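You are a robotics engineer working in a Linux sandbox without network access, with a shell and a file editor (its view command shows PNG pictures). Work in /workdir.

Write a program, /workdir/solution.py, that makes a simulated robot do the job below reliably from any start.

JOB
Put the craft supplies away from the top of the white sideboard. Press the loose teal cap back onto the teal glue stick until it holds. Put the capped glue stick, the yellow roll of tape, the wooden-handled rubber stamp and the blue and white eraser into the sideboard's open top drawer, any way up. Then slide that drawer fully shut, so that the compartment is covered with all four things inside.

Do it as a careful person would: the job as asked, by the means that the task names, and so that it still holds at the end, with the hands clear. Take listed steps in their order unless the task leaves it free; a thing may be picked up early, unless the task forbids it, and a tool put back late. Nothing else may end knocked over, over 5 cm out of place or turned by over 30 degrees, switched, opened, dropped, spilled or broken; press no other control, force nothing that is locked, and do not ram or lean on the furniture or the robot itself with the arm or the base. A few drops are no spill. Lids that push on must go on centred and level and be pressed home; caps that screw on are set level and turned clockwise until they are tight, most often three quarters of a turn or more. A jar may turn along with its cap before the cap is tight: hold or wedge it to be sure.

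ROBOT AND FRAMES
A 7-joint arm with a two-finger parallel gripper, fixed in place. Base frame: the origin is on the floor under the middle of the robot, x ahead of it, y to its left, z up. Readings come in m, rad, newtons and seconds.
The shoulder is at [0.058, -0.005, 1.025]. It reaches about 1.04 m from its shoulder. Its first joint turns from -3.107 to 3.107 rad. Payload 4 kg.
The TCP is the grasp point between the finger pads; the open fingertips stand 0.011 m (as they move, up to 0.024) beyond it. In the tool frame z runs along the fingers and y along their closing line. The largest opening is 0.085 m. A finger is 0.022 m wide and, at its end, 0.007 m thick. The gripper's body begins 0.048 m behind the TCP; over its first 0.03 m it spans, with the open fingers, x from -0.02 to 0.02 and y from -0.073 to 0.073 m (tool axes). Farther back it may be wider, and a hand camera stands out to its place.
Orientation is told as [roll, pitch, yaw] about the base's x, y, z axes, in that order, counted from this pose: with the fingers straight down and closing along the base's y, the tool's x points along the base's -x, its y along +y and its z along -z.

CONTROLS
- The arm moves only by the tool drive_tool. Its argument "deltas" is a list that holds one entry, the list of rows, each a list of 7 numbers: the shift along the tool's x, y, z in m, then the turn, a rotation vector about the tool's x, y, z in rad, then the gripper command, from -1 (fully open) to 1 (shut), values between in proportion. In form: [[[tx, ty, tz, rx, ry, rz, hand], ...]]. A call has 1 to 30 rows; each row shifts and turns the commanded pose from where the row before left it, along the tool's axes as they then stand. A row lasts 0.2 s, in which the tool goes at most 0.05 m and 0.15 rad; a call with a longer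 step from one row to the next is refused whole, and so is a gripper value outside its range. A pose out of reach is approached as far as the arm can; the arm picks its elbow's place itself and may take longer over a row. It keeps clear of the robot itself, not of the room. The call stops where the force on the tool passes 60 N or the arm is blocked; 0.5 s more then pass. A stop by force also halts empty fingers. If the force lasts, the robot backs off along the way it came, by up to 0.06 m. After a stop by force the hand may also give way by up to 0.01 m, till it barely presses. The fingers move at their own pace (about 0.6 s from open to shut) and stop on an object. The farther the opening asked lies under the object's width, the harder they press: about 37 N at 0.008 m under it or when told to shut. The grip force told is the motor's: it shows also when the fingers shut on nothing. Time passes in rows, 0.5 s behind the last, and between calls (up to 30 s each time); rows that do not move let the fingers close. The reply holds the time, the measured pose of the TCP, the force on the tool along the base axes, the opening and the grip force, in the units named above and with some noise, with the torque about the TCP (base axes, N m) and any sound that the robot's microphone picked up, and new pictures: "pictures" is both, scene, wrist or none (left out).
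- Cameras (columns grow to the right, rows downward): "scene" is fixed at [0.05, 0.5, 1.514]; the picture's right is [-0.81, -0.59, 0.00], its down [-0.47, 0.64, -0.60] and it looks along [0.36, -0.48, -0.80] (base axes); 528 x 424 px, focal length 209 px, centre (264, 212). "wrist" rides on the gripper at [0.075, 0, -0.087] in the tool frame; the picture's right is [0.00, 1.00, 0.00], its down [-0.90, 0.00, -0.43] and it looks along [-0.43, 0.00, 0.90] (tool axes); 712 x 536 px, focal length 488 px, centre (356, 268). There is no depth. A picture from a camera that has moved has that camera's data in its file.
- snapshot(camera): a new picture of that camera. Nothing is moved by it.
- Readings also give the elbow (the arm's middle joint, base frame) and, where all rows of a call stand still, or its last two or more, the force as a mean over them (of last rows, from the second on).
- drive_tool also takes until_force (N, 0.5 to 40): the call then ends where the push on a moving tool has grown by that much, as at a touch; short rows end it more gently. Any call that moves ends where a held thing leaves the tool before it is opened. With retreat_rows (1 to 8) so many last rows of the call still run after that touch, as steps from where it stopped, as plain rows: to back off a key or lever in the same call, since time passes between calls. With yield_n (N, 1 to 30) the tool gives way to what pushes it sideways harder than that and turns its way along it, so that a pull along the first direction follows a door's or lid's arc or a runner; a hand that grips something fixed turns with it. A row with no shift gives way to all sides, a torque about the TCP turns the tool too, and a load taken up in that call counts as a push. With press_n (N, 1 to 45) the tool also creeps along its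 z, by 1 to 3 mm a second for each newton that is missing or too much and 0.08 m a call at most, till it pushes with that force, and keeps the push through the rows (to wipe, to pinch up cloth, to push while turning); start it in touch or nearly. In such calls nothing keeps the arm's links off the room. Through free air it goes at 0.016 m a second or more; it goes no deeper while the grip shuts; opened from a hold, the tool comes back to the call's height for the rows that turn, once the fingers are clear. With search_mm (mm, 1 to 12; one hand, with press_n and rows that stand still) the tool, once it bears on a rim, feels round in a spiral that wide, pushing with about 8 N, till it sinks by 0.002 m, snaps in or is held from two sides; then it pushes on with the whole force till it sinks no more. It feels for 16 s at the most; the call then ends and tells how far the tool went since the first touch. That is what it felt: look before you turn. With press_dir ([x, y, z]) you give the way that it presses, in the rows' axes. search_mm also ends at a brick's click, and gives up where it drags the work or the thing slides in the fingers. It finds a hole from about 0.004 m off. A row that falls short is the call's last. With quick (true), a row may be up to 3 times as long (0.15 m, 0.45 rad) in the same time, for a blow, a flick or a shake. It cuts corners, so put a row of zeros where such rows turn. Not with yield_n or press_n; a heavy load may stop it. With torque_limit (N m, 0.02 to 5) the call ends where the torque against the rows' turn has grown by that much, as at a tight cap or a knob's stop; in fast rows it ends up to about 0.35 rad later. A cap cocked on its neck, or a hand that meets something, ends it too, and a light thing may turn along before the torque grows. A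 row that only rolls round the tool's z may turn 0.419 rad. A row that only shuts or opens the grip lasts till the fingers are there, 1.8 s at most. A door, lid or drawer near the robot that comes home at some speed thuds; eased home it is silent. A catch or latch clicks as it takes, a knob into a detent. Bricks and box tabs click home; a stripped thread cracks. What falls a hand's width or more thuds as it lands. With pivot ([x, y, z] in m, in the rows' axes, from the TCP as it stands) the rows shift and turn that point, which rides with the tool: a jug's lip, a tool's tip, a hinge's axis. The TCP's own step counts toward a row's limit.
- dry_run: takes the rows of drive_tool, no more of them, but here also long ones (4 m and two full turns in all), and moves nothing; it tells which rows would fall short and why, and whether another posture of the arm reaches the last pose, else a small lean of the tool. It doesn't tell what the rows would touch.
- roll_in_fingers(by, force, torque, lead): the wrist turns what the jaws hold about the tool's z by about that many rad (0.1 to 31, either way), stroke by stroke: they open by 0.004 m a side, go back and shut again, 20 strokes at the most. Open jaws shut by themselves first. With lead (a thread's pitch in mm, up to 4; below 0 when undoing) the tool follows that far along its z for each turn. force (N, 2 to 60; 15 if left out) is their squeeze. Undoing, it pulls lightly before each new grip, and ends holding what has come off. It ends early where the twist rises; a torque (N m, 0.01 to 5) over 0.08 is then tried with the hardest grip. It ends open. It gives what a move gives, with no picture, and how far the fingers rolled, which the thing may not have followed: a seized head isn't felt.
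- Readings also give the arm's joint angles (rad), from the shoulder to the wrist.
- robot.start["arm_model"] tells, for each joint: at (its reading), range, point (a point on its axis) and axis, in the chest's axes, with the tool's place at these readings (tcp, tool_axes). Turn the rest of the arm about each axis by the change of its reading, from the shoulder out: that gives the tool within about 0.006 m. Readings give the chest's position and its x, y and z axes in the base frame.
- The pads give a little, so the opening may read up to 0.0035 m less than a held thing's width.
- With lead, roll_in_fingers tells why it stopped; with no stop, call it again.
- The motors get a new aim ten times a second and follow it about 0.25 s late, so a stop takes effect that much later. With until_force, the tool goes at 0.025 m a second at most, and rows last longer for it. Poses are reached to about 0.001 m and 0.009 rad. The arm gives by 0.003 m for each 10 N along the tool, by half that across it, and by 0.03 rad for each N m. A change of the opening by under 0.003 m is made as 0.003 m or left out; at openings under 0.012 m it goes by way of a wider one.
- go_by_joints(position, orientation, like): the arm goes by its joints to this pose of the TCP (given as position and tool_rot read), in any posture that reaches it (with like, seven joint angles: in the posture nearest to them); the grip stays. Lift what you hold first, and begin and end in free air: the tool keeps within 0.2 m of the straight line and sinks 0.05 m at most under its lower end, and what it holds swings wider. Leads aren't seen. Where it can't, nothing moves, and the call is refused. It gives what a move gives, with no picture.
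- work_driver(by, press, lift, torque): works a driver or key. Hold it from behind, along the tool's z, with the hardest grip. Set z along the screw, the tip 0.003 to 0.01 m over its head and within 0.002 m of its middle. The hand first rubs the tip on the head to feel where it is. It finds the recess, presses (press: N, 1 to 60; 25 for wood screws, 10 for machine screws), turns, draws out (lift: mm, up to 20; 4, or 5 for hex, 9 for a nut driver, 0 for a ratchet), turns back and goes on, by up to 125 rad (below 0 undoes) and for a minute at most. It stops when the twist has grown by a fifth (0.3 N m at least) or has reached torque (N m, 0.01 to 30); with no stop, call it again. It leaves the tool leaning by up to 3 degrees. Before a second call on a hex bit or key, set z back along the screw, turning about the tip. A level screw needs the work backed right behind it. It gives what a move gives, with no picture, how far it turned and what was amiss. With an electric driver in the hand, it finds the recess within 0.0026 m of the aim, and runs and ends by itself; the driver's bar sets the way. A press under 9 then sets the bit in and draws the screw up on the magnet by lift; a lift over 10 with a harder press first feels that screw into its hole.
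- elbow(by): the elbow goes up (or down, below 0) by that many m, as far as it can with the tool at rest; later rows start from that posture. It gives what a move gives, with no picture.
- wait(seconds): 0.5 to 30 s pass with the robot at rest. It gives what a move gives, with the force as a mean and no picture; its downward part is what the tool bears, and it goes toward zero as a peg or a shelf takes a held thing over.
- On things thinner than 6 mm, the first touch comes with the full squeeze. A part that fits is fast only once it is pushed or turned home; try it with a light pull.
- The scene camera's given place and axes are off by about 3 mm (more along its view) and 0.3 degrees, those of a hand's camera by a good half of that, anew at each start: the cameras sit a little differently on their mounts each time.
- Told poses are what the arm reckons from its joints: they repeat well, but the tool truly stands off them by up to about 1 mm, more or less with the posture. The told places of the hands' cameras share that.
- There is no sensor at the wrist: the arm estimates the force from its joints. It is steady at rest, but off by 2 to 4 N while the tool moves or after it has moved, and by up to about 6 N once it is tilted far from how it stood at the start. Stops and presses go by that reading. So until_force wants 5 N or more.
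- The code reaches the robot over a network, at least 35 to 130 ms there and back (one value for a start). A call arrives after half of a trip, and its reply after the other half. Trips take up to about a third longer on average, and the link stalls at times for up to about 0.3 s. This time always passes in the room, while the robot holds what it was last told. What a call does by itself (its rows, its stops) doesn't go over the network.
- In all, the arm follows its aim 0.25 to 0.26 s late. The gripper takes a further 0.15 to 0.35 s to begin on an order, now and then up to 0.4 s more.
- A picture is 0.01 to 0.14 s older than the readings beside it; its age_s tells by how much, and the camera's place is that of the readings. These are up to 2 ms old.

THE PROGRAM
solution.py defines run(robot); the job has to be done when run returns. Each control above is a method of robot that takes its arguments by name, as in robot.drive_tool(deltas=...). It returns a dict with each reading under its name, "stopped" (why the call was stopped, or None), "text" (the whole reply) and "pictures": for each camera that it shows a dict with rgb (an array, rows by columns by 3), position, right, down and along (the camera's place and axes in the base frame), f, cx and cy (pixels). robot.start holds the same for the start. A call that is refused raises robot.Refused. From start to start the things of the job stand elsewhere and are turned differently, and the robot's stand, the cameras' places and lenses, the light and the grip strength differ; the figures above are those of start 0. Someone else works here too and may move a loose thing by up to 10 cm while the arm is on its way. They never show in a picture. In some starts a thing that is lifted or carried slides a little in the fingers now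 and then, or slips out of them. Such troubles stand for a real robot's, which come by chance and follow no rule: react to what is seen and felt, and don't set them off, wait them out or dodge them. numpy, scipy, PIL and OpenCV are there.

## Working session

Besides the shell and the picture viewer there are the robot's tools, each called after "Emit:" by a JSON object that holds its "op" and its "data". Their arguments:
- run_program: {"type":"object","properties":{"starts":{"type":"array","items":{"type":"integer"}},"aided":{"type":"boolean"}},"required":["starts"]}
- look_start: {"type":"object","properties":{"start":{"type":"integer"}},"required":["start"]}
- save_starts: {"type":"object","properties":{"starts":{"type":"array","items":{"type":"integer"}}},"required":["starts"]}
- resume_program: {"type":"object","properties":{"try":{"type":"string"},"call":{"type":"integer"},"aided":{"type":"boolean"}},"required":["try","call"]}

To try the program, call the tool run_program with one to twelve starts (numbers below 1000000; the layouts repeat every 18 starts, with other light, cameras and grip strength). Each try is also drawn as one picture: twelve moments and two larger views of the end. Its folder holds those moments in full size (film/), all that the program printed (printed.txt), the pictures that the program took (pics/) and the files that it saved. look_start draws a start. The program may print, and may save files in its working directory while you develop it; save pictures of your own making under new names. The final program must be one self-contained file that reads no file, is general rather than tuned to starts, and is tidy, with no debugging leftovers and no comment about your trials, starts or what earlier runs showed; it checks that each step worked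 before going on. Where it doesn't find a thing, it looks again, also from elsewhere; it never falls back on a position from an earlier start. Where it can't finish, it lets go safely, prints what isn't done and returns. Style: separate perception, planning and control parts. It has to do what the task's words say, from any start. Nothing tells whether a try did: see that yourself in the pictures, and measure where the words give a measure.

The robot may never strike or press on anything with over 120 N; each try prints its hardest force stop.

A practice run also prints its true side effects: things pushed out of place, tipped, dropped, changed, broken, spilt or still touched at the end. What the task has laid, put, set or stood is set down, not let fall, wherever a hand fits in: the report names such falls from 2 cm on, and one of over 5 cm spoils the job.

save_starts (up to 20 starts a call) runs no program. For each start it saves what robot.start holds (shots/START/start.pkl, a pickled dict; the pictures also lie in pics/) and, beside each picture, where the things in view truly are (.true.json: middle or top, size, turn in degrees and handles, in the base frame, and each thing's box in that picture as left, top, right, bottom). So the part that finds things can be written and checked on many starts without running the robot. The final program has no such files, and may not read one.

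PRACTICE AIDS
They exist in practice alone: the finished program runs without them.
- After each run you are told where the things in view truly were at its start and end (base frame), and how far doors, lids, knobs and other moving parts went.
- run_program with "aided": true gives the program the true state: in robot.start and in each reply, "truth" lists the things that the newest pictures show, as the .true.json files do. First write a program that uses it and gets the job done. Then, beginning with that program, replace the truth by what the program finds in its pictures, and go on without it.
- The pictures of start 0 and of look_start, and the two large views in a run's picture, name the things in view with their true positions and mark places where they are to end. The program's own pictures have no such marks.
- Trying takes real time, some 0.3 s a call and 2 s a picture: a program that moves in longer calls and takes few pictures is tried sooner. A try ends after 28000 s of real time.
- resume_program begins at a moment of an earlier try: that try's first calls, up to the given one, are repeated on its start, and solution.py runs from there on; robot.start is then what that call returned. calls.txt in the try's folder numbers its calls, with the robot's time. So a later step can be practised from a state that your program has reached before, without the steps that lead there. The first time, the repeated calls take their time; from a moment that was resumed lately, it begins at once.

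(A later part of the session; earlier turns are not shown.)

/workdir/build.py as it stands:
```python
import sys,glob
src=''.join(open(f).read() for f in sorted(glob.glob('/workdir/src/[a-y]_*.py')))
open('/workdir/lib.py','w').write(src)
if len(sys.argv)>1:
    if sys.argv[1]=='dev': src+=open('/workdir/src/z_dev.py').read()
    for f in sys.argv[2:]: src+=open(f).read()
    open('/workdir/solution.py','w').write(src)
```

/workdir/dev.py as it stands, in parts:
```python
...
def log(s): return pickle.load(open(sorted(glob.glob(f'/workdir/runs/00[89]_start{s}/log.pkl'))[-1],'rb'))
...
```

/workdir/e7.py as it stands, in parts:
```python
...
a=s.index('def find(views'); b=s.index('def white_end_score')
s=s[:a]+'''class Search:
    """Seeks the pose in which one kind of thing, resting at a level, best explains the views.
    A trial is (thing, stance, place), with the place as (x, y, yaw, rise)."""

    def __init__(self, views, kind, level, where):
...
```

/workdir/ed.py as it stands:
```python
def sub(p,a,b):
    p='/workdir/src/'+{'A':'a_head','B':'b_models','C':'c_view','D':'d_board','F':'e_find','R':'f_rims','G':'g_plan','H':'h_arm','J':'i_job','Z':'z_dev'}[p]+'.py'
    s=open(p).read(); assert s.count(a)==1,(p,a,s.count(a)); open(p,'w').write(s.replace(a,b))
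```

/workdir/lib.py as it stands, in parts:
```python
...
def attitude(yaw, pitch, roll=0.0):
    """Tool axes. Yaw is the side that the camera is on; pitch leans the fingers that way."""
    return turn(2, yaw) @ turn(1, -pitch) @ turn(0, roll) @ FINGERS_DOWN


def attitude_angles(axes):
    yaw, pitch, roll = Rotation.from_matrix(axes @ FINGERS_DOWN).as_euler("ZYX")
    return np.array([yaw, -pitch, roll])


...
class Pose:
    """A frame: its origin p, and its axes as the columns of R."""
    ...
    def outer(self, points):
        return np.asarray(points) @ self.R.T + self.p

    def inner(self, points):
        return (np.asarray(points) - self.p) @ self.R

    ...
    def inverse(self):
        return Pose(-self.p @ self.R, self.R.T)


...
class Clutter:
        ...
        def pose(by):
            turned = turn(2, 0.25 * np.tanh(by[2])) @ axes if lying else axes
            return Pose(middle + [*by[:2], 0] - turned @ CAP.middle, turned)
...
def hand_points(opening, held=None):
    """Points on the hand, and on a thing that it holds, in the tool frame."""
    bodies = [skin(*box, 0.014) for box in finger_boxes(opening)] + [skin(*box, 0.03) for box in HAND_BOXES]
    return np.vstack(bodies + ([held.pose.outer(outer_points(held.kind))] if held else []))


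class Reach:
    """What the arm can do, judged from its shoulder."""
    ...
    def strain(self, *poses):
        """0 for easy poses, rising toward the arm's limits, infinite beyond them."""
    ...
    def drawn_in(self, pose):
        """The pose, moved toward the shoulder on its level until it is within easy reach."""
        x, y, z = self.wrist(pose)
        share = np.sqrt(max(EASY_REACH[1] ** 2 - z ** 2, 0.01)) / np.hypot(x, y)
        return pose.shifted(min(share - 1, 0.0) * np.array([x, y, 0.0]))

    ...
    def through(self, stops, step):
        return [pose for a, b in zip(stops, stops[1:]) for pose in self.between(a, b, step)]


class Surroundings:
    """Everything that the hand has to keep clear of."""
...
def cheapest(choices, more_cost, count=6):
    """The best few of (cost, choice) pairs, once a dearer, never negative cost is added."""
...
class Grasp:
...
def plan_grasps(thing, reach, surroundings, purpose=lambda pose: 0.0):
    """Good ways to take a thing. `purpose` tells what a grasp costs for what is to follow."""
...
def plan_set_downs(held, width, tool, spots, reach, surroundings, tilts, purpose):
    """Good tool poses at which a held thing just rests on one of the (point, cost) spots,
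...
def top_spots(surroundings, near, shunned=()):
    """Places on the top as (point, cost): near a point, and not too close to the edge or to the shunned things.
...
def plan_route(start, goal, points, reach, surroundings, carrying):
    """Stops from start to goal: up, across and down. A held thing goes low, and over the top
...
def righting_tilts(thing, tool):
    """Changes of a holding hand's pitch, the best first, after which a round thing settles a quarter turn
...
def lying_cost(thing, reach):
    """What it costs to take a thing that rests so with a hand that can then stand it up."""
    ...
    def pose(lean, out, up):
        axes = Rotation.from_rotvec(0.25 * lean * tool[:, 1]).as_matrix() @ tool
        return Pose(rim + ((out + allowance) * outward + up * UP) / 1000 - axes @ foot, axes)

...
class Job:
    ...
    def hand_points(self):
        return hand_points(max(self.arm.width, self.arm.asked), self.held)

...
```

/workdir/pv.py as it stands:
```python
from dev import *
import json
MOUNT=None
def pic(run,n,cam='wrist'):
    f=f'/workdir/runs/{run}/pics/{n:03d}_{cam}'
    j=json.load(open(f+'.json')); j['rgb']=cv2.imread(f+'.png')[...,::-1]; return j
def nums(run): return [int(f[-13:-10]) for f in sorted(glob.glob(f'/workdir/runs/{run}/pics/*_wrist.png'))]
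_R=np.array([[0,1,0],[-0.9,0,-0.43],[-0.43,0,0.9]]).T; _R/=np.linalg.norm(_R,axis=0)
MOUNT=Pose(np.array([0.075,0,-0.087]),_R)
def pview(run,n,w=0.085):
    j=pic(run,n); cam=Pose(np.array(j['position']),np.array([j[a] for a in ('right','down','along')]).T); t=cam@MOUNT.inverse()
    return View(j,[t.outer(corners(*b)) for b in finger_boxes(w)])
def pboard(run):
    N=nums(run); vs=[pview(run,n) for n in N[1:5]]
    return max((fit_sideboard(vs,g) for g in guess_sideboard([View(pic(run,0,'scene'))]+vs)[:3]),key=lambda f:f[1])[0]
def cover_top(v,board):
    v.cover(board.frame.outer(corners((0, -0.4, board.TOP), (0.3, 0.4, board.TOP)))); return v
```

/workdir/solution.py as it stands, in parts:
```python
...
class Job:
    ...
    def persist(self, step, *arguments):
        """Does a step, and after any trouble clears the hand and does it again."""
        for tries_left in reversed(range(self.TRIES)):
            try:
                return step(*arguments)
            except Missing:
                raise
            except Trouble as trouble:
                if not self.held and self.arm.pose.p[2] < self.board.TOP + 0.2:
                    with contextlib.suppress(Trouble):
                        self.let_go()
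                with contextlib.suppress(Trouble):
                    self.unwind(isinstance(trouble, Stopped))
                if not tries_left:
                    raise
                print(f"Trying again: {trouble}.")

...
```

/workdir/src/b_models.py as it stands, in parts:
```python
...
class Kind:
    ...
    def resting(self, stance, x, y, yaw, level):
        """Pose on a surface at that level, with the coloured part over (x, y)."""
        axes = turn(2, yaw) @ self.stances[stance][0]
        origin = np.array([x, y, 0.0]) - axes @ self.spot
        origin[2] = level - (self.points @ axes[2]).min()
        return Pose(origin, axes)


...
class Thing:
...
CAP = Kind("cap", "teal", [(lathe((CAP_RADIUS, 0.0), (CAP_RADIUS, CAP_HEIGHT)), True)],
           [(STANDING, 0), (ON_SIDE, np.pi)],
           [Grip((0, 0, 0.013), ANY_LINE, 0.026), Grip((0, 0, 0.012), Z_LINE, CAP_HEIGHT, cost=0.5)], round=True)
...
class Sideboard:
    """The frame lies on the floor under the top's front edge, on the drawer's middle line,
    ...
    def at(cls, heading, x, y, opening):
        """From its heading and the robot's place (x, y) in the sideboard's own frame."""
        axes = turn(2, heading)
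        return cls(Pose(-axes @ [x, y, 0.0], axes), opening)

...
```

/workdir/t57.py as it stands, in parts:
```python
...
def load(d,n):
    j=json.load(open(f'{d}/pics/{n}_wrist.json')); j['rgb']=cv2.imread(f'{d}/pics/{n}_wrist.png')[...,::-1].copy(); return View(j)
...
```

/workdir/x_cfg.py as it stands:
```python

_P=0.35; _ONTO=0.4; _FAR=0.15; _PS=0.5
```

```bash
cd /workdir && for s in 10 28 35 17; do echo == $s; awk '/note DROP cap/{f=1} f' runs/057_start$s/trace.txt | grep -E "^=study|^=choose_grasp|^=plan_grasps|^>set_down|^=plan_set|dry|^!set_down|^!choose|=can_do F" | cut -c1-260 | head -14; done
```

```text
== 10
=study <cap [-0.018, 0.8103, 0.813] up0.00 L0.82>
=plan_grasps [<grasp <[-0.0236, 0.8027, 0.8284] [0.94, 0.65, 0.0]> 0.026 0.052 cr0.0> <grasp <[-0.0238, 0.8024, 0.8278] [0.94, 0.75, -0.0]> 0.026 0.052 cr0.0> ..]
=plan_grasps [<grasp <[-0.0236, 0.8027, 0.8284] [0.94, 0.65, 0.0]> 0.026 0.052 cr0.0> <grasp <[-0.0238, 0.8024, 0.8278] [0.94, 0.75, -0.0]> 0.026 0.052 cr0.0> ..]
=choose_grasp <grasp <[-0.0236, 0.8027, 0.8284] [0.94, 0.65, 0.0]> 0.026 0.052 cr0.0>
=plan_grasps [<grasp <[-0.0215, 0.8029, 0.8284] [0.94, 0.65, 0.0]> 0.026 0.052 cr0.0> <grasp <[-0.0213, 0.8031, 0.8289] [0.94, 0.55, -0.0]> 0.026 0.052 cr0.0> ..]
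=choose_grasp <grasp <[-0.0215, 0.8029, 0.8284] [0.94, 0.65, 0.0]> 0.026 0.052 cr0.0>
>set_down _ [[[0.4895, 0.6813, 0.8] 11.24] [[0.4595, 0.6813, 0.8] 3.157] ..] [-1.224 -1.109 ..] _
=plan_set_downs [<[0.0485, 0.7359, 0.8297] [-0.52, -0.57, 0.0]> <[0.0185, 0.7359, 0.8297] [-0.52, -0.57, 0.0]> ..]
  dry would fall short: row 6, 7, 8, 9, 10, 11, 14 (row 6: joint 4 at its end (1 is at the shoulder); short by 0.003 m and 0.087 rad; another posture of the arm reaches the last pose)
=can_do False
  dry would fall short: row 6, 7, 8, 9, 12 (row 6: joint 4 at its end (1 is at the shoulder); short by 0.002 m and 0.07 rad; another posture of the arm reaches the last pose)
=can_do False
  dry would fall short: row 5, 6, 7, 8, 9, 12 (row 5: joint 4 at its end (1 is at the shoulder); short by 0.0 m and 0.052 rad; another posture of the arm reaches the last pose)
=can_do False
== 28
=study <cap [0.0163, 0.6689, 0.813] up0.00 L0.79>
=plan_grasps [<grasp <[0.0179, 0.6673, 0.8281] [2.34, 0.15, 0.0]> 0.024 0.050 cr5.3> <grasp <[0.0191, 0.666, 0.8287] [2.34, 0.25, 0.0]> 0.024 0.050 cr5.9> ..]
=plan_grasps [<grasp <[0.0179, 0.6673, 0.8281] [2.34, 0.15, 0.0]> 0.024 0.050 cr5.3> <grasp <[0.0191, 0.666, 0.8287] [2.34, 0.25, 0.0]> 0.024 0.050 cr5.9> ..]
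=choose_grasp <grasp <[0.0179, 0.6673, 0.8281] [2.34, 0.15, 0.0]> 0.024 0.050 cr5.3>
=plan_grasps [<grasp <[0.0173, 0.6663, 0.8281] [2.34, 0.15, 0.0]> 0.024 0.050 cr5.4> <grasp <[0.0185, 0.6651, 0.8287] [2.34, 0.25, 0.0]> 0.024 0.050 cr6.0> ..]
=choose_grasp <grasp <[0.0173, 0.6663, 0.8281] [2.34, 0.15, 0.0]> 0.024 0.050 cr5.4>
>set_down _ [[[0.4858, 0.6798, 0.8] 11.08] [[0.4558, 0.6797, 0.8] 2.985] ..] [0] _
=plan_set_downs [<[0.1247, 0.7079, 0.828] [0.79, 0.15, 0.0]> <[0.0947, 0.7078, 0.828] [0.79, 0.15, 0.0]> ..]
=study <cap [0.122, 0.711, 0.813] up0.00 L0.81>
=plan_grasps [<grasp <[0.1283, 0.7044, 0.8289] [2.33, 0.55, 0.0]> 0.026 0.052 cr0.0> <grasp <[0.1285, 0.7042, 0.8284] [2.33, 0.65, 0.0]> 0.026 0.052 cr0.0> ..]
=plan_grasps [<grasp <[0.1283, 0.7044, 0.8289] [2.33, 0.55, 0.0]> 0.026 0.052 cr0.0> <grasp <[0.1285, 0.7042, 0.8284] [2.33, 0.65, 0.0]> 0.026 0.052 cr0.0> ..]
=choose_grasp <grasp <[0.1283, 0.7044, 0.8289] [2.33, 0.55, 0.0]> 0.026 0.052 cr0.0>
=plan_grasps [<grasp <[0.1265, 0.7037, 0.8289] [2.33, 0.55, 0.0]> 0.026 0.052 cr0.0> <grasp <[0.1267, 0.7035, 0.8284] [2.33, 0.65, 0.0]> 0.026 0.052 cr0.0> ..]
=choose_grasp <grasp <[0.1265, 0.7037, 0.8289] [2.33, 0.55, 0.0]> 0.026 0.052 cr0.0>
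== 35
=plan_grasps [<grasp <[0.1471, -0.6272, 0.6017] [-2.7, 0.95, 0.0]> 0.024 0.050 cr5.4> <grasp <[0.1471, -0.6272, 0.6017] [-2.7, 0.95, 0.0]> 0.024 0.038 cr5.7> ..]
=plan_grasps [<grasp <[0.1471, -0.6272, 0.6017] [-2.7, 0.95, 0.0]> 0.024 0.050 cr5.4> <grasp <[0.1471, -0.6272, 0.6017] [-2.7, 0.95, 0.0]> 0.024 0.038 cr5.7> ..]
=choose_grasp <grasp <[0.1471, -0.6272, 0.6017] [-2.7, 0.95, 0.0]> 0.024 0.050 cr5.4>
=plan_grasps [<grasp <[0.1495, -0.6267, 0.6017] [-2.7, 0.95, 0.0]> 0.024 0.050 cr5.4> <grasp <[0.1495, -0.6267, 0.6017] [-2.7, 0.95, 0.0]> 0.024 0.038 cr5.7> ..]
=choose_grasp <grasp <[0.1495, -0.6267, 0.6017] [-2.7, 0.95, 0.0]> 0.024 0.050 cr5.4>
>set_down _ [[[-0.0892, -0.6763, 0.8] 10.46] [[-0.0592, -0.6763, 0.8] 10.38] ..] [0] _
=plan_set_downs [<[0.1728, -0.7917, 0.8261] [-0.52, 0.95, -0.0]> <[0.1442, -0.7298, 0.8261] [-0.79, 0.95, -0.0]> ..]
=study <cap [0.1981, -0.8069, 0.813] up0.00 L0.82>
=plan_grasps [<grasp <[0.2029, -0.7992, 0.8289] [-2.13, 0.55, 0.0]> 0.026 0.052 cr3.6> <grasp <[0.1905, -0.8022, 0.8278] [-0.56, 0.75, -0.0]> 0.024 0.050 cr0.0> ..]
=plan_grasps [<grasp <[0.2029, -0.7992, 0.8289] [-2.13, 0.55, 0.0]> 0.026 0.052 cr3.6> <grasp <[0.1905, -0.8022, 0.8278] [-0.56, 0.75, -0.0]> 0.024 0.050 cr0.0> ..]
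=choose_grasp <grasp <[0.2029, -0.7992, 0.8289] [-2.13, 0.55, 0.0]> 0.026 0.052 cr3.6>
=plan_grasps [<grasp <[0.2038, -0.7996, 0.8289] [-2.13, 0.55, 0.0]> 0.026 0.052 cr3.1> <grasp <[0.2038, -0.7996, 0.8289] [-2.13, 0.55, 0.0]> 0.026 0.040 cr3.1> ..]
=choose_grasp <grasp <[0.2038, -0.7996, 0.8289] [-2.13, 0.55, 0.0]> 0.026 0.052 cr3.1>
>set_down _ [[[-0.0892, -0.6763, 0.8] 10.62] [[-0.0592, -0.6763, 0.8] 10.54] ..] [-1.109 0] _
== 17
=plan_grasps []
=plan_grasps []
=plan_grasps []
!choose_grasp Stopped the cap is out of reach
=plan_grasps []
=plan_grasps []
=plan_grasps []
!choose_grasp Stopped the cap is out of reach
=plan_grasps []
=plan_grasps []
=plan_grasps []
!choose_grasp Stopped the cap is out of reach
=plan_grasps []
=plan_grasps []
```

```bash
cd /workdir && awk '/note DROP cap/{f=1} f' runs/057_start17/trace.txt | grep -E "^=locate|TRUTH|^>inspect|^>survey" | cut -c1-160 | head -8; grep fit_sideboard runs/057_start17/trace.txt | tail -1; python - <<'E'
import pickle,numpy as np,cv2
L=pickle.load(open('runs/057_start17/log.pkl','rb'))
for i,(n,r) in enumerate(L[-3:]):
    for t in r.get('truth',[]):
        if 'cap' in t['name'] or 'spool' in t['name']: print(i,n,{k:v for k,v in t.items() if k not in('box',)})
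ims=[]
for i in (-2,-1):
    im=L[i][1]['pictures']['wrist']['rgb'][...,::-1].astype(np.float32); im=np.clip(im*235/np.percentile(im,97),0,255).astype(np.uint8); ims.append(im)
cv2.imwrite('v/a.png',np.hstack(ims))
E
```

```text
>survey _ 0
>inspect_drawer _ 0
  TRUTH glue stick cap [0.154, -0.688, 0.824] -> [0.112, -0.685, 0.588] tilt 90
=locate <cap [0.111, -0.6849, 0.589] up0.00 L0.84>
=locate <cap [0.111, -0.6849, 0.589] up0.00 L0.84>
=locate <cap [0.111, -0.6849, 0.589] up0.00 L0.84>
>survey _ 0
>inspect_drawer _ 0
=fit_sideboard [<board [-1.571, -0.637, -0.271, 0.28]> 0.639]
1 171 {'name': 'thread spool', 'centre': [0.264, -0.434, 0.597], 'size': [0.028, 0.028, 0.043], 'yaw': 168.0, 'tilt': 0, 'foot_top_z': [0.575, 0.618]}
1 171 {'name': 'thread spool', 'centre': [0.216, -0.433, 0.597], 'size': [0.028, 0.028, 0.043], 'yaw': -176.0, 'tilt': 0, 'foot_top_z': [0.575, 0.618]}
1 171 {'name': 'thread spool', 'centre': [0.168, -0.431, 0.597], 'size': [0.028, 0.028, 0.043], 'yaw': -178.0, 'tilt': 0, 'foot_top_z': [0.575, 0.618]}
1 171 {'name': 'glue stick cap', 'centre': [0.112, -0.685, 0.588], 'size': [0.026, 0.026, 0.024], 'yaw': -27.0, 'tilt': 90, 'foot_top_z': [0.57, 0.606]}
2 172 {'name': 'thread spool', 'centre': [0.216, -0.433, 0.597], 'size': [0.028, 0.028, 0.043], 'yaw': -176.0, 'tilt': 0, 'foot_top_z': [0.575, 0.618]}
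2 172 {'name': 'thread spool', 'centre': [0.168, -0.431, 0.597], 'size': [0.028, 0.028, 0.043], 'yaw': -178.0, 'tilt': 0, 'foot_top_z': [0.575, 0.618]}
2 172 {'name': 'thread spool', 'centre': [0.264, -0.434, 0.597], 'size': [0.028, 0.028, 0.043], 'yaw': 168.0, 'tilt': 0, 'foot_top_z': [0.575, 0.618]}
2 172 {'name': 'glue stick cap', 'centre': [0.112, -0.685, 0.588], 'size': [0.026, 0.026, 0.024], 'yaw': -27.0, 'tilt': 90, 'foot_top_z': [0.57, 0.606]}
```

View /workdir/v/a.png

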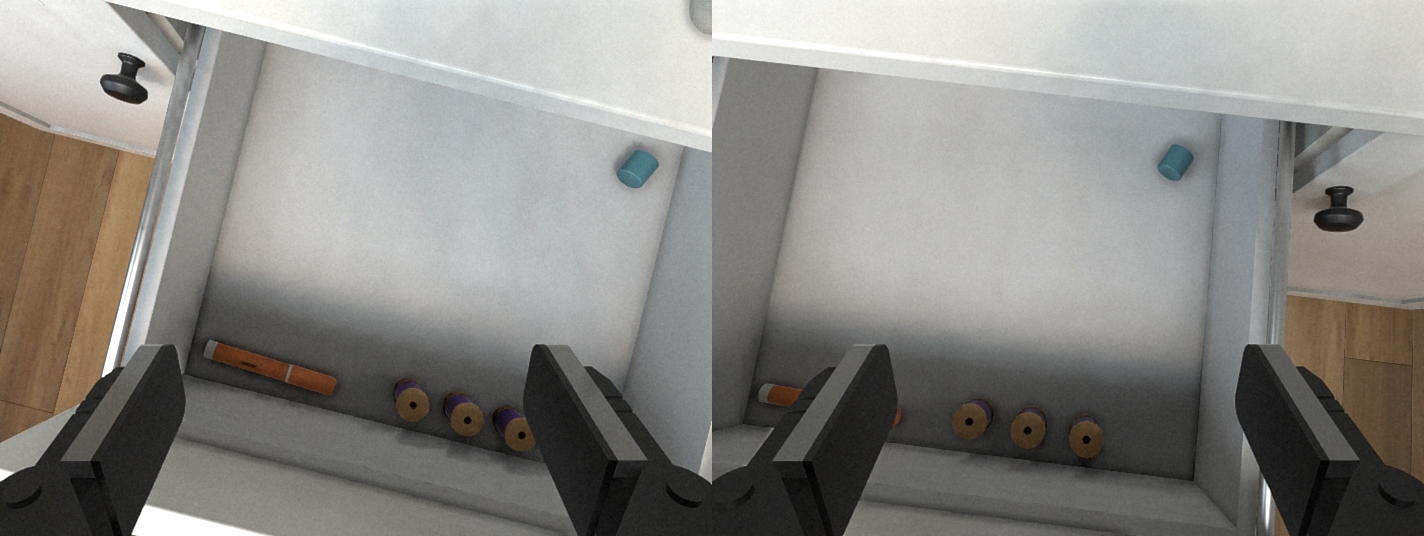

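```bash
cd /workdir && python - <<'E'
from ed import sub
sub('G','''        routes.append((6 * (height - board.TOP), stops))
''','''        inward = [reach.drawn_in(pose) for pose in reach.through(stops[1:-1], 0.1)[:-1]]
        routes += [(6 * (height - board.TOP), stops), (6 * (height - board.TOP) + 3, stops[:2] + inward + stops[-2:])]
''')
sub('G','''    """Stops from start to goal: up, across and down. A held thing goes low, and over the top
    or the drawer all the way."""''','''    """Stops from start to goal: up, across and down, and nearer to the shoulder where the straight way
    is out of reach. A held thing goes low, and over the top or the drawer all the way."""''')
sub('G','''reach.strain(way[-1]) - min(reach.strain(way[-1]), 1.0)
    return cheapest(choices, crowding)''','''reach.strain(way[-1]) - min(reach.strain(way[-1]), 1.0)
    return cheapest(choices, crowding, 20)''')
E
python build.py; cat > t61.py <<'E'
from pv import *
import pickle,time
reach,S=pickle.load(open('s10.pkl','rb')); board=S.board
tool=Pose(np.array([-0.0215, 0.8029, 0.8284]),attitude(.94,.65))
cap=Thing(CAP,CAP.resting(1,-0.018,0.8103,0.94-np.pi/2,0.8)); print(cap.pose.R[:,2])
held=Thing(CAP,tool.inverse()@cap.pose); tilts=righting_tilts(cap,tool); print(tilts)
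inh=lambda pose:Thing(CAP,pose@held.pose)
t=time.time(); P=plan_set_downs(held,0.026,tool,top_spots(S,tool.p),reach,S,tilts+[0.],lambda pose: lying_cost(inh(pose),reach)); print(time.time()-t)
for p in P[:4]:
    t=time.time(); r=plan_route(tool,p,hand_points(.026,held),reach,S,True); way=reach.through(r,.022)
    print(np.round(board.frame.inner(p.p),2),np.round(attitude_angles(p.R),2),len(r),len(way),round(reach.strain(*way),2),np.round(board.frame.inner([q.p for q in way]).min(0),3),time.time()-t)
# drawer case
L=pickle.load(open('runs/057_start17/log.pkl','rb')); st=L[0][1]
reach=Reach(np.add(st["chest position"], st["arm_model"]["point"][1])); board=Sideboard.at(-1.571, -0.637, -0.271, 0.28)
S=Surroundings(board,[],[])
for x in (0.0,0.03,0.05,0.08):
  for y in (-0.18,-0.16,-0.13,0,0.13,0.16,0.18):
    out=[]
    for yaw in np.arange(6)*np.pi/6:
        p=board.frame.outer([x,y,0]); cap=Thing(CAP,CAP.resting(1,p[0],p[1],yaw,board.FLOOR))
        g=plan_grasps(cap,reach,S); out.append(round(g[0].crowding) if g else '-')
    print(x,y,out)
E
python t61.py
```

```text
[-0.5898 -0.8076  0.    ]
[np.float64(-1.2241380495761864), np.float64(-1.1085852905032831)]
0.45653510093688965
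[0.09 0.08 0.83] [-0.52 -0.57 -0.  ] 23 44 1.69 [0.028 0.081 0.828] 0.6322157382965088
[0.09 0.11 0.83] [-0.52 -0.57 -0.  ] 23 42 1.69 [0.031 0.111 0.828] 0.5888574123382568
[0.09 0.02 0.83] [-0.52 -0.57 -0.  ] 23 46 1.75 [0.024 0.021 0.828] 0.5943970680236816
[0.09 0.14 0.83] [-0.52 -0.57 -0.  ] 23 42 1.69 [0.03  0.131 0.828] 0.5936446189880371
0.0 -0.18 ['-', '-', '-', '-', '-', '-']
0.0 -0.16 ['-', 10, '-', '-', 10, '-']
0.0 -0.13 [6, 8, 5, 6, 8, 5]
0.0 0 [3, 5, 0, 3, 5, 0]
0.0 0.13 [6, 5, 9, 6, 5, 8]
0.0 0.16 ['-', '-', 11, '-', '-', 10]
0.0 0.18 ['-', '-', '-', '-', '-', '-']
0.03 -0.18 ['-', '-', '-', '-', '-', '-']
0.03 -0.16 ['-', '-', '-', '-', '-', '-']
0.03 -0.13 [11, '-', 12, 11, '-', 12]
0.03 0 [8, 12, 3, 8, 12, 3]
0.03 0.13 [11, 12, '-', 11, 12, '-']
0.03 0.16 ['-', '-', '-', '-', '-', '-']
0.03 0.18 ['-', '-', '-', '-', '-', '-']
0.05 -0.18 ['-', '-', '-', '-', '-', '-']
0.05 -0.16 ['-', '-', '-', '-', '-', '-']
0.05 -0.13 [13, '-', '-', 13, '-', '-']
0.05 0 [11, '-', '-', 11, '-', '-']
0.05 0.13 [13, '-', '-', 13, '-', '-']
0.05 0.16 ['-', '-', '-', '-', '-', '-']
0.05 0.18 ['-', '-', '-', '-', '-', '-']
0.08 -0.18 ['-', '-', '-', '-', '-', '-']
0.08 -0.16 ['-', '-', '-', '-', '-', '-']
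0.08 -0.13 ['-', '-', '-', '-', '-', '-']
0.08 0 ['-', '-', '-', '-', '-', '-']
0.08 0.13 ['-', '-', '-', '-', '-', '-']
0.08 0.16 ['-', '-', '-', '-', '-', '-']
0.08 0.18 ['-', '-', '-', '-', '-', '-']
```

```bash
cd /workdir && for d in runs/0*_start*; do if ! grep -q "_drop\|DROP\|_slip\|_mover" $d/solution.py 2>/dev/null; then echo "$d $(grep -h 'Trying\|Giving' $d/printed.txt 2>/dev/null | sed 's/Trying again: //' | tr '\n' ' ' | cut -c1-150)"; fi; done > all_nat.txt; wc -l all_nat.txt; grep slipped all_nat.txt
```

```text
196 all_nat.txt
runs/012_start3 the eraser slipped out of the fingers. 
runs/013_start1 the cap slipped out of the fingers. 
runs/017_start6 the tape slipped out of the fingers. 
runs/020_start11 the tape slipped out of the fingers. 
runs/022_start7 the cap slipped out of the fingers. the fingers met something on their way to the cap. the fingers met something on their way to the cap. the fingers 
runs/022_start8 the cap slipped out of the fingers. the cap slipped out of the fingers. the fingers did not close on the cap as they should. the fingers did not close
runs/024_start13 the cap slipped out of the fingers. 
runs/031_start18 the tape slipped out of the fingers. 
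runs/031_start26 the tape slipped out of the fingers. the eraser slipped out of the fingers. 
runs/033_start11 the cap slipped out of the fingers. 
runs/033_start2 the stick is not standing on the top. the open glue stick slipped out of the fingers. the cap is out of reach. the arm fell short of a pose. the arm f
runs/033_start7 the stick is not standing on the top. the open glue stick slipped out of the fingers. 
runs/036_start36 the tape slipped out of the fingers. 
runs/040_start59 the eraser slipped out of the fingers. the fingers did not close on the eraser as they should. the drawer stands out farther than it seemed. 
runs/041_start48 the eraser slipped out of the fingers. 
runs/042_start122 the eraser slipped out of the fingers. 
runs/043_start132 the tape slipped out of the fingers. 
runs/043_start5004 the stamp slipped out of the fingers. 
runs/044_start140 the stick's neck could not be measured. the eraser slipped out of the fingers. the eraser has been moved. the eraser slipped out of the fingers. 
runs/045_start140 the stick's neck could not be measured. the stick's neck could not be measured. the stick's neck could not be measured. the tape slipped out of the fi
runs/048_start152 the tape slipped out of the fingers. the stamp slipped out of the fingers. the fingers did not close on the eraser as they should. 
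runs/048_start159 the stamp slipped out of the fingers. the eraser slipped out of the fingers. 
runs/048_start162 the eraser slipped out of the fingers. 
runs/051_start170 the eraser has been moved. the eraser slipped out of the fingers. 
runs/051_start172 the stamp slipped out of the fingers. 
runs/051_start173 the tape slipped out of the fingers. 
runs/051_start177 the cap slipped out of the fingers. the tape slipped out of the fingers. 
runs/051_start179 the stamp slipped out of the fingers. 
runs/052_start184 the stamp slipped out of the fingers. 
runs/052_start195 the stamp slipped out of the fingers. the stamp is not where it was. the stamp is not where it was. the stamp is not where it was. the stamp is not wh
runs/052_start199 the cap slipped out of the fingers. the tape is not where it was. the fingers did not close on the cap as they should. the cap is out of reach. the ta
runs/054_start199 the tape slipped out of the fingers. 
```

```bash
cd /workdir && python build.py dev x_cfg.py x_rand.py && python -c "import solution" && echo ok
```

```text
ok
```

Emit:
{"op": "run_program", "data": {"starts": [10,28,35,46,53], "aided": true}}

```text
start 10: the program ran to its end; ended at 375 s after 174 calls; force stops 0; side effects: none; picture: runs/058_start10/film.png
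truly, at the start (base frame, m): glue stick middle [0.071, 0.83, 0.842], turned -101.0 degrees; washi tape roll middle [0.067, 0.664, 0.807], turned 62.0 degrees; rubber stamp middle [0.284, 0.756, 0.839], turned 107.0 degrees; eraser middle [0.243, 0.679, 0.806], turned -40.0 degrees; top sideboard drawer middle [0.13, 0.518, 0.628], slid to 0.28 (shut 0.0, open 0.348)
truly, at the end (base frame, m): top sideboard drawer middle [0.13, 0.798, 0.628], slid to -0.0 (shut 0.0, open 0.348); sponge middle [0.51, 0.728, 0.816]; tall glass middle [0.211, 0.986, 0.875], turned 90.0 degrees
truly, parts that move: top sideboard drawer slides from 0 (shut) to 348 (open) mm: 280 at the start, -0 to 280 on the way, -0 at the end; kitchen scale tare button slides from 0 (shut) to 2 (open) mm: -0 at the start, -0 to -0 on the way, -0 at the end; Advent journal cover turns from 0 (shut) to 175 (open) degrees: -0 at the start, -0 to -0 on the way, -0 at the end; middle sideboard drawer slides from 0 (shut) to 348 (open) mm: 0 at the start, 0 to 0 on the way, 0 at the end; right sideboard door turns from 0 (shut) to 108 (open) degrees: 0 at the start, 0 to 0 on the way, 0 at the end
DROP cap  [0.15 0.06 0.82]
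Trying again: the cap has shifted in the fingers.
Trying again: the tape has been moved.
DROP tape onto eraser [ 0.04 -0.12  0.83]
Trying again: the tape slipped out of the fingers.
All done.

start 28: the program ran to its end; ended at 1058 s after 444 calls; force stops 0; side effects: stamp was dropped, not set down; picture: runs/058_start28/film.png
truly, at the start (base frame, m): glue stick middle [0.071, 0.83, 0.842], turned -101.0 degrees; washi tape roll middle [0.067, 0.664, 0.807], turned 62.0 degrees; top sideboard drawer inside top [0.13, 0.58, 0.576], turned 0.0 degrees; rubber stamp middle [0.284, 0.756, 0.839], turned 107.0 degrees; eraser middle [0.243, 0.679, 0.806], turned -40.0 degrees; top sideboard drawer middle [0.13, 0.518, 0.628], slid to 0.28 (shut 0.0, open 0.348)
truly, at the end (base frame, m): top sideboard drawer middle [0.13, 0.798, 0.628], slid to -0.0 (shut 0.0, open 0.348); sponge middle [0.51, 0.728, 0.816]
truly, parts that move: top sideboard drawer slides from 0 (shut) to 348 (open) mm: 280 at the start, -0 to 280 on the way, -0 at the end; kitchen scale tare button slides from 0 (shut) to 2 (open) mm: -0 at the start, -0 to -0 on the way, -0 at the end; Advent journal cover turns from 0 (shut) to 175 (open) degrees: -0 at the start, -0 to -0 on the way, -0 at the end; book press crank turns from 0 (shut) to 2520 (open) degrees: 0.1 at the start, 0.1 to 0.1 on the way, 0.1 at the end; book press platen slides from 0 (shut) to 56 (open) mm: 0 at the start, 0 to 0 on the way, 0 at the end; right sideboard door turns from 0 (shut) to 108 (open) degrees: 0 at the start, 0 to 0 on the way, 0 at the end
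DROP cap onto tape [0.04 0.05 0.84]
DROP cap  [0.08 0.05 0.87]
Trying again: the cap slipped out of the fingers.
Trying again: the cap slipped out of the fingers.
Trying again: the cap slipped out of the fingers.
DROP glue stick  [0.11 0.05 0.9 ]
Trying again: the glue stick slipped out of the fingers.
Trying again: the glue stick slipped out of the fingers.
DROP stamp  [ 0.   -0.14  0.89]
Trying again: the stamp slipped out of the fingers.
DROP eraser  [ 0.01 -0.12  0.84]
Trying again: the eraser slipped out of the fingers.
All done.

start 35: the program ran to its end; ended at 799 s after 256 calls; force stops 0; side effects: thread spool tipped; thread spool tipped; thread spool was pushed out of place; thread spool was pushed out of place; glue stick was dropped, not set down; stamp was dropped, not set down; picture: runs/058_start35/film.png
truly, at the start (base frame, m): glue stick middle [0.203, -0.696, 0.842], turned -122.0 degrees; washi tape roll middle [0.279, -0.775, 0.807], turned -92.0 degrees; top sideboard drawer inside top [0.27, -0.58, 0.576], turned -180.0 degrees; rubber stamp middle [0.099, -0.679, 0.839], turned 92.0 degrees; top sideboard drawer middle [0.27, -0.518, 0.628], slid to 0.28 (shut 0.0, open 0.348)
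truly, at the end (base frame, m): top sideboard drawer middle [0.27, -0.798, 0.628], slid to -0.0 (shut 0.0, open 0.348); kitchen scale tare button middle [0.377, -0.712, 0.819], slid to -0.0 (shut 0.0, open 0.002); kitchen scale middle [0.432, -0.798, 0.809], turned -180.0 degrees; measuring jug middle [0.221, -0.968, 0.872], turned -150.0 degrees; sponge middle [-0.11, -0.728, 0.816]
truly, parts that move: top sideboard drawer slides from 0 (shut) to 348 (open) mm: 280 at the start, -0 to 280 on the way, -0 at the end; kitchen scale tare button slides from 0 (shut) to 2 (open) mm: -0 at the start, -0 to -0 on the way, -0 at the end; book press crank turns from 0 (shut) to 2520 (open) degrees: 0.1 at the start, 0.1 to 0.1 on the way, 0.1 at the end; book press platen slides from 0 (shut) to 56 (open) mm: 0 at the start, 0 to 0 on the way, 0 at the end; Advent journal cover turns from 0 (shut) to 175 (open) degrees: -0 at the start, -0 to -0 on the way, -0 at the end
DROP stamp  [ 0.04 -0.2   0.89]
Trying again: the stamp slipped out of the fingers.
DROP cap onto tape [0.15 0.01 0.84]
DROP cap  [0.15 0.01 0.85]
Trying again: the cap slipped out of the fingers.
Trying again: the cap is hemmed in.
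DROP glue stick  [ 0.01 -0.09  0.9 ]
Trying again: the glue stick slipped out of the fingers.
All done.

start 46: the program ran to its end; ended at 599 s after 249 calls; force stops 0; side effects: none; picture: runs/058_start46/film.png
truly, at the start (base frame, m): glue stick middle [0.071, 0.83, 0.842], turned -101.0 degrees; washi tape roll middle [0.067, 0.664, 0.807], turned 62.0 degrees; rubber stamp middle [0.284, 0.756, 0.839], turned 107.0 degrees; eraser middle [0.243, 0.679, 0.806], turned -40.0 degrees; top sideboard drawer middle [0.13, 0.518, 0.628], slid to 0.28 (shut 0.0, open 0.348)
truly, at the end (base frame, m): top sideboard drawer middle [0.13, 0.798, 0.628], slid to 0.0 (shut 0.0, open 0.348); sponge middle [0.51, 0.728, 0.816]; tall glass middle [0.211, 0.986, 0.875], turned 90.0 degrees
truly, parts that move: top sideboard drawer slides from 0 (shut) to 348 (open) mm: 280 at the start, -0 to 280 on the way, 0 at the end; kitchen scale tare button slides from 0 (shut) to 2 (open) mm: -0 at the start, -0 to -0 on the way, -0 at the end; Advent journal cover turns from 0 (shut) to 175 (open) degrees: -0 at the start, -0 to -0 on the way, -0 at the end; middle sideboard drawer slides from 0 (shut) to 348 (open) mm: 0 at the start, 0 to 0 on the way, 0 at the end; book press crank turns from 0 (shut) to 2520 (open) degrees: 0.1 at the start, 0.1 to 0.1 on the way, 0.1 at the end; book press platen slides from 0 (shut) to 56 (open) mm: 0 at the start, 0 to 0 on the way, 0 at the end; left sideboard door turns from 0 (shut) to 108 (open) degrees: 0 at the start, 0 to 0 on the way, 0 at the end; right sideboard door turns from 0 (shut) to 108 (open) degrees: 0 at the start, 0 to 0 on the way, 0 at the end
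DROP cap  [0.11 0.04 0.86]
Trying again: the cap slipped out of the fingers.
DROP glue stick  [0.21 0.05 0.92]
Trying again: the glue stick slipped out of the fingers.
DROP glue stick  [0.12 0.07 0.85]
Trying again: the glue stick slipped out of the fingers.
DROP stamp  [ 0.08 -0.15  0.9 ]
Trying again: the stamp slipped out of the fingers.
All done.

start 53: the program ran to its end; ended at 1902 s after 885 calls; force stops 0; side effects: stamp was dropped, not set down; rubber stamp was let fall 6 cm into its place; picture: runs/058_start53/film.png
truly, at the start (base frame, m): glue stick middle [0.203, -0.696, 0.842], turned -122.0 degrees; top sideboard drawer inside top [0.27, -0.58, 0.576], turned 180.0 degrees; rubber stamp middle [0.099, -0.679, 0.839], turned 92.0 degrees; top sideboard drawer middle [0.27, -0.518, 0.628], slid to 0.28 (shut 0.0, open 0.348)
truly, at the end (base frame, m): glue stick middle [0.151, -0.793, 0.813], turned 114.0 degrees; washi tape roll middle [0.279, -0.775, 0.807], turned -92.0 degrees; top sideboard drawer inside top [0.27, -0.58, 0.576], turned 180.0 degrees; rubber stamp middle [0.051, -0.66, 0.816], turned 97.0 degrees; eraser middle [0.074, -0.794, 0.806], turned 139.0 degrees; top sideboard drawer middle [0.27, -0.518, 0.628], slid to 0.28 (shut 0.0, open 0.348); glue stick cap middle [0.236, -0.734, 0.813], turned -151.0 degrees; kitchen scale tare button middle [0.377, -0.712, 0.819], slid to -0.0 (shut 0.0, open 0.002); measuring jug middle [0.221, -0.968, 0.872], turned -150.0 degrees; kitchen scale middle [0.432, -0.798, 0.809], turned 180.0 degrees; water mister middle [0.431, -1.008, 0.912], turned 180.0 degrees; tall glass middle [0.02, -0.986, 0.875], turned -90.0 degrees; sponge middle [-0.11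, -0.728, 0.816]
truly, parts that move: top sideboard drawer slides from 0 (shut) to 348 (open) mm: 280 at the start, 280 to 280 on the way, 280 at the end; kitchen scale tare button slides from 0 (shut) to 2 (open) mm: -0 at the start, -0 to -0 on the way, -0 at the end; book press crank turns from 0 (shut) to 2520 (open) degrees: 0.1 at the start, 0.1 to 0.1 on the way, 0.1 at the end; book press platen slides from 0 (shut) to 56 (open) mm: 0 at the start, 0 to 0 on the way, 0 at the end; Advent journal cover turns from 0 (shut) to 175 (open) degrees: -0 at the start, -0 to -0 on the way, -0 at the end
DROP stamp  [ 0.06 -0.23  0.88]
Trying again: the stamp slipped out of the fingers.
DROP cap onto eraser [ 0.15 -0.2   0.83]
DROP cap  [ 0.09 -0.14  0.88]
Trying again: the cap slipped out of the fingers.
DROP open glue stick  [ 0.06 -0.11  0.93]
Trying again: the open glue stick slipped out of the fingers.
Trying again: the cap would not stand up.
Trying again: the cap would not stand up.
Trying again: the cap would not stand up.
Trying again: the cap would not stand up.
Giving up: the cap would not stand up.
Not done: the cap is not on the glue stick; the glue stick is not in the drawer; the tape is not in the drawer; the stamp is not in the drawer; the eraser is not in the drawer; the drawer is not shut.
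```

```bash
cd /workdir && awk '/note DROP open glue/{f=1} f' runs/058_start53/trace.txt | grep -E "^=study|^=choose_grasp|^>set_down|^=plan_set|dry|^!set_down|^!choose|=can_do F|TRUTH|^=neighbour_in_way <|^!stand" | sed -E 's/\[\[\[.*\.\.\] \[/ [/' | cut -c1-200 | head -40; grep fit_sideboard runs/058_start53/trace.txt | tail -1
```

```text
!set_down Trouble the open glue stick slipped out of the fingers
!stand_up Trouble the open glue stick slipped out of the fingers
  TRUTH glue stick [0.203, -0.696, 0.842] -> [0.151, -0.793, 0.813] tilt 90
  TRUTH rubber stamp [0.078, -0.667, 0.816] -> [0.051, -0.66, 0.816] tilt 89
=study <cap [0.2059, -0.7232, 0.812] up-1.00 L0.85>
=choose_grasp <grasp <[0.2046, -0.7159, 0.8289] [-1.4, 0.55, 0.0]> 0.026 0.052 cr0.0>
=choose_grasp <grasp <[0.2049, -0.716, 0.8289] [-1.4, 0.55, 0.0]> 0.026 0.052 cr0.0>
>set_down _  [-1.109 0] _
=plan_set_downs [<[0.2144, -0.728, 0.83] [0.79, -0.56, 0.0]> <[0.107, -0.7303, 0.83] [2.62, -0.56, 0.0]> ..]
  TRUTH glue stick cap [0.209, -0.724, 0.812] -> [0.221, -0.728, 0.813] tilt 90
=study <cap [0.2178, -0.7274, 0.813] up0.00 L0.79>
=choose_grasp <grasp <[0.2231, -0.7226, 0.8289] [-2.42, 0.55, 0.0]> 0.026 0.040 cr0.0>
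=choose_grasp <grasp <[0.2251, -0.7219, 0.8289] [-2.42, 0.55, 0.0]> 0.026 0.040 cr0.1>
>set_down _  [0] _
=plan_set_downs [<[0.2335, -0.7305, 0.8287] [-1.05, 0.55, 0.0]> <[0.2082, -0.7299, 0.8287] [-1.83, 0.55, 0.0]> ..]
  TRUTH glue stick cap [0.221, -0.728, 0.813] -> [0.235, -0.738, 0.813] tilt 90
=study <cap [0.2316, -0.7379, 0.813] up0.00 L0.81>
=choose_grasp <grasp <[0.2293, -0.7336, 0.8289] [-1.07, 0.35, 0.0]> 0.026 0.040 cr0.2>
=choose_grasp <grasp <[0.2293, -0.7328, 0.8289] [-1.07, 0.35, 0.0]> 0.026 0.040 cr0.1>
>set_down _  [0] _
=plan_set_downs [<[0.2338, -0.7309, 0.8296] [-1.05, 0.35, 0.0]> <[0.208, -0.7304, 0.8296] [-1.83, 0.35, 0.0]> ..]
  TRUTH glue stick cap [0.235, -0.738, 0.813] -> [0.238, -0.738, 0.813] tilt 90
=study <cap [0.2348, -0.7373, 0.813] up0.00 L0.81>
=choose_grasp <grasp <[0.2324, -0.7331, 0.8289] [-1.06, 0.35, 0.0]> 0.026 0.040 cr0.0>
=choose_grasp <grasp <[0.232, -0.7325, 0.8289] [-1.06, 0.35, 0.0]> 0.026 0.040 cr0.0>
>set_down _  [0] _
=plan_set_downs [<[0.234, -0.7314, 0.8291] [-1.05, 0.35, -0.0]> <[0.2079, -0.7309, 0.8291] [-1.83, 0.35, 0.0]> ..]
=study <cap [0.2356, -0.7375, 0.813] up0.00 L0.81>
=choose_grasp <grasp <[0.2332, -0.7333, 0.8289] [-1.05, 0.35, 0.0]> 0.026 0.040 cr0.0>
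=choose_grasp <grasp <[0.2336, -0.7325, 0.8289] [-1.05, 0.35, 0.0]> 0.026 0.052 cr0.5>
>set_down _  [0] _
=plan_set_downs [<[0.2336, -0.7306, 0.829] [-1.05, 0.35, 0.0]> <[0.235, -0.73, 0.829] [-1.31, 0.35, 0.0]> ..]
=study <cap [0.235, -0.7364, 0.813] up0.00 L0.81>
=choose_grasp <grasp <[0.2319, -0.7308, 0.829] [-1.06, 0.45, 0.0]> 0.026 0.052 cr0.4>
=choose_grasp <grasp <[0.2321, -0.7309, 0.829] [-1.06, 0.45, 0.0]> 0.026 0.052 cr0.4>
>set_down _  [0] _
=plan_set_downs [<[0.2328, -0.7293, 0.8291] [-1.05, 0.45, -0.0]> <[0.2346, -0.7285, 0.8291] [-1.31, 0.45, 0.0]> ..]
  TRUTH glue stick cap [0.238, -0.737, 0.813] -> [0.235, -0.737, 0.813] tilt 90
=study <cap [0.2321, -0.7369, 0.813] up0.00 L0.81>
=choose_grasp <grasp <[0.2297, -0.7327, 0.8289] [-1.05, 0.35, 0.0]> 0.026 0.040 cr0.1>
=fit_sideboard [<board [-1.571, -0.636, -0.267, 0.28]> 0.611]
```

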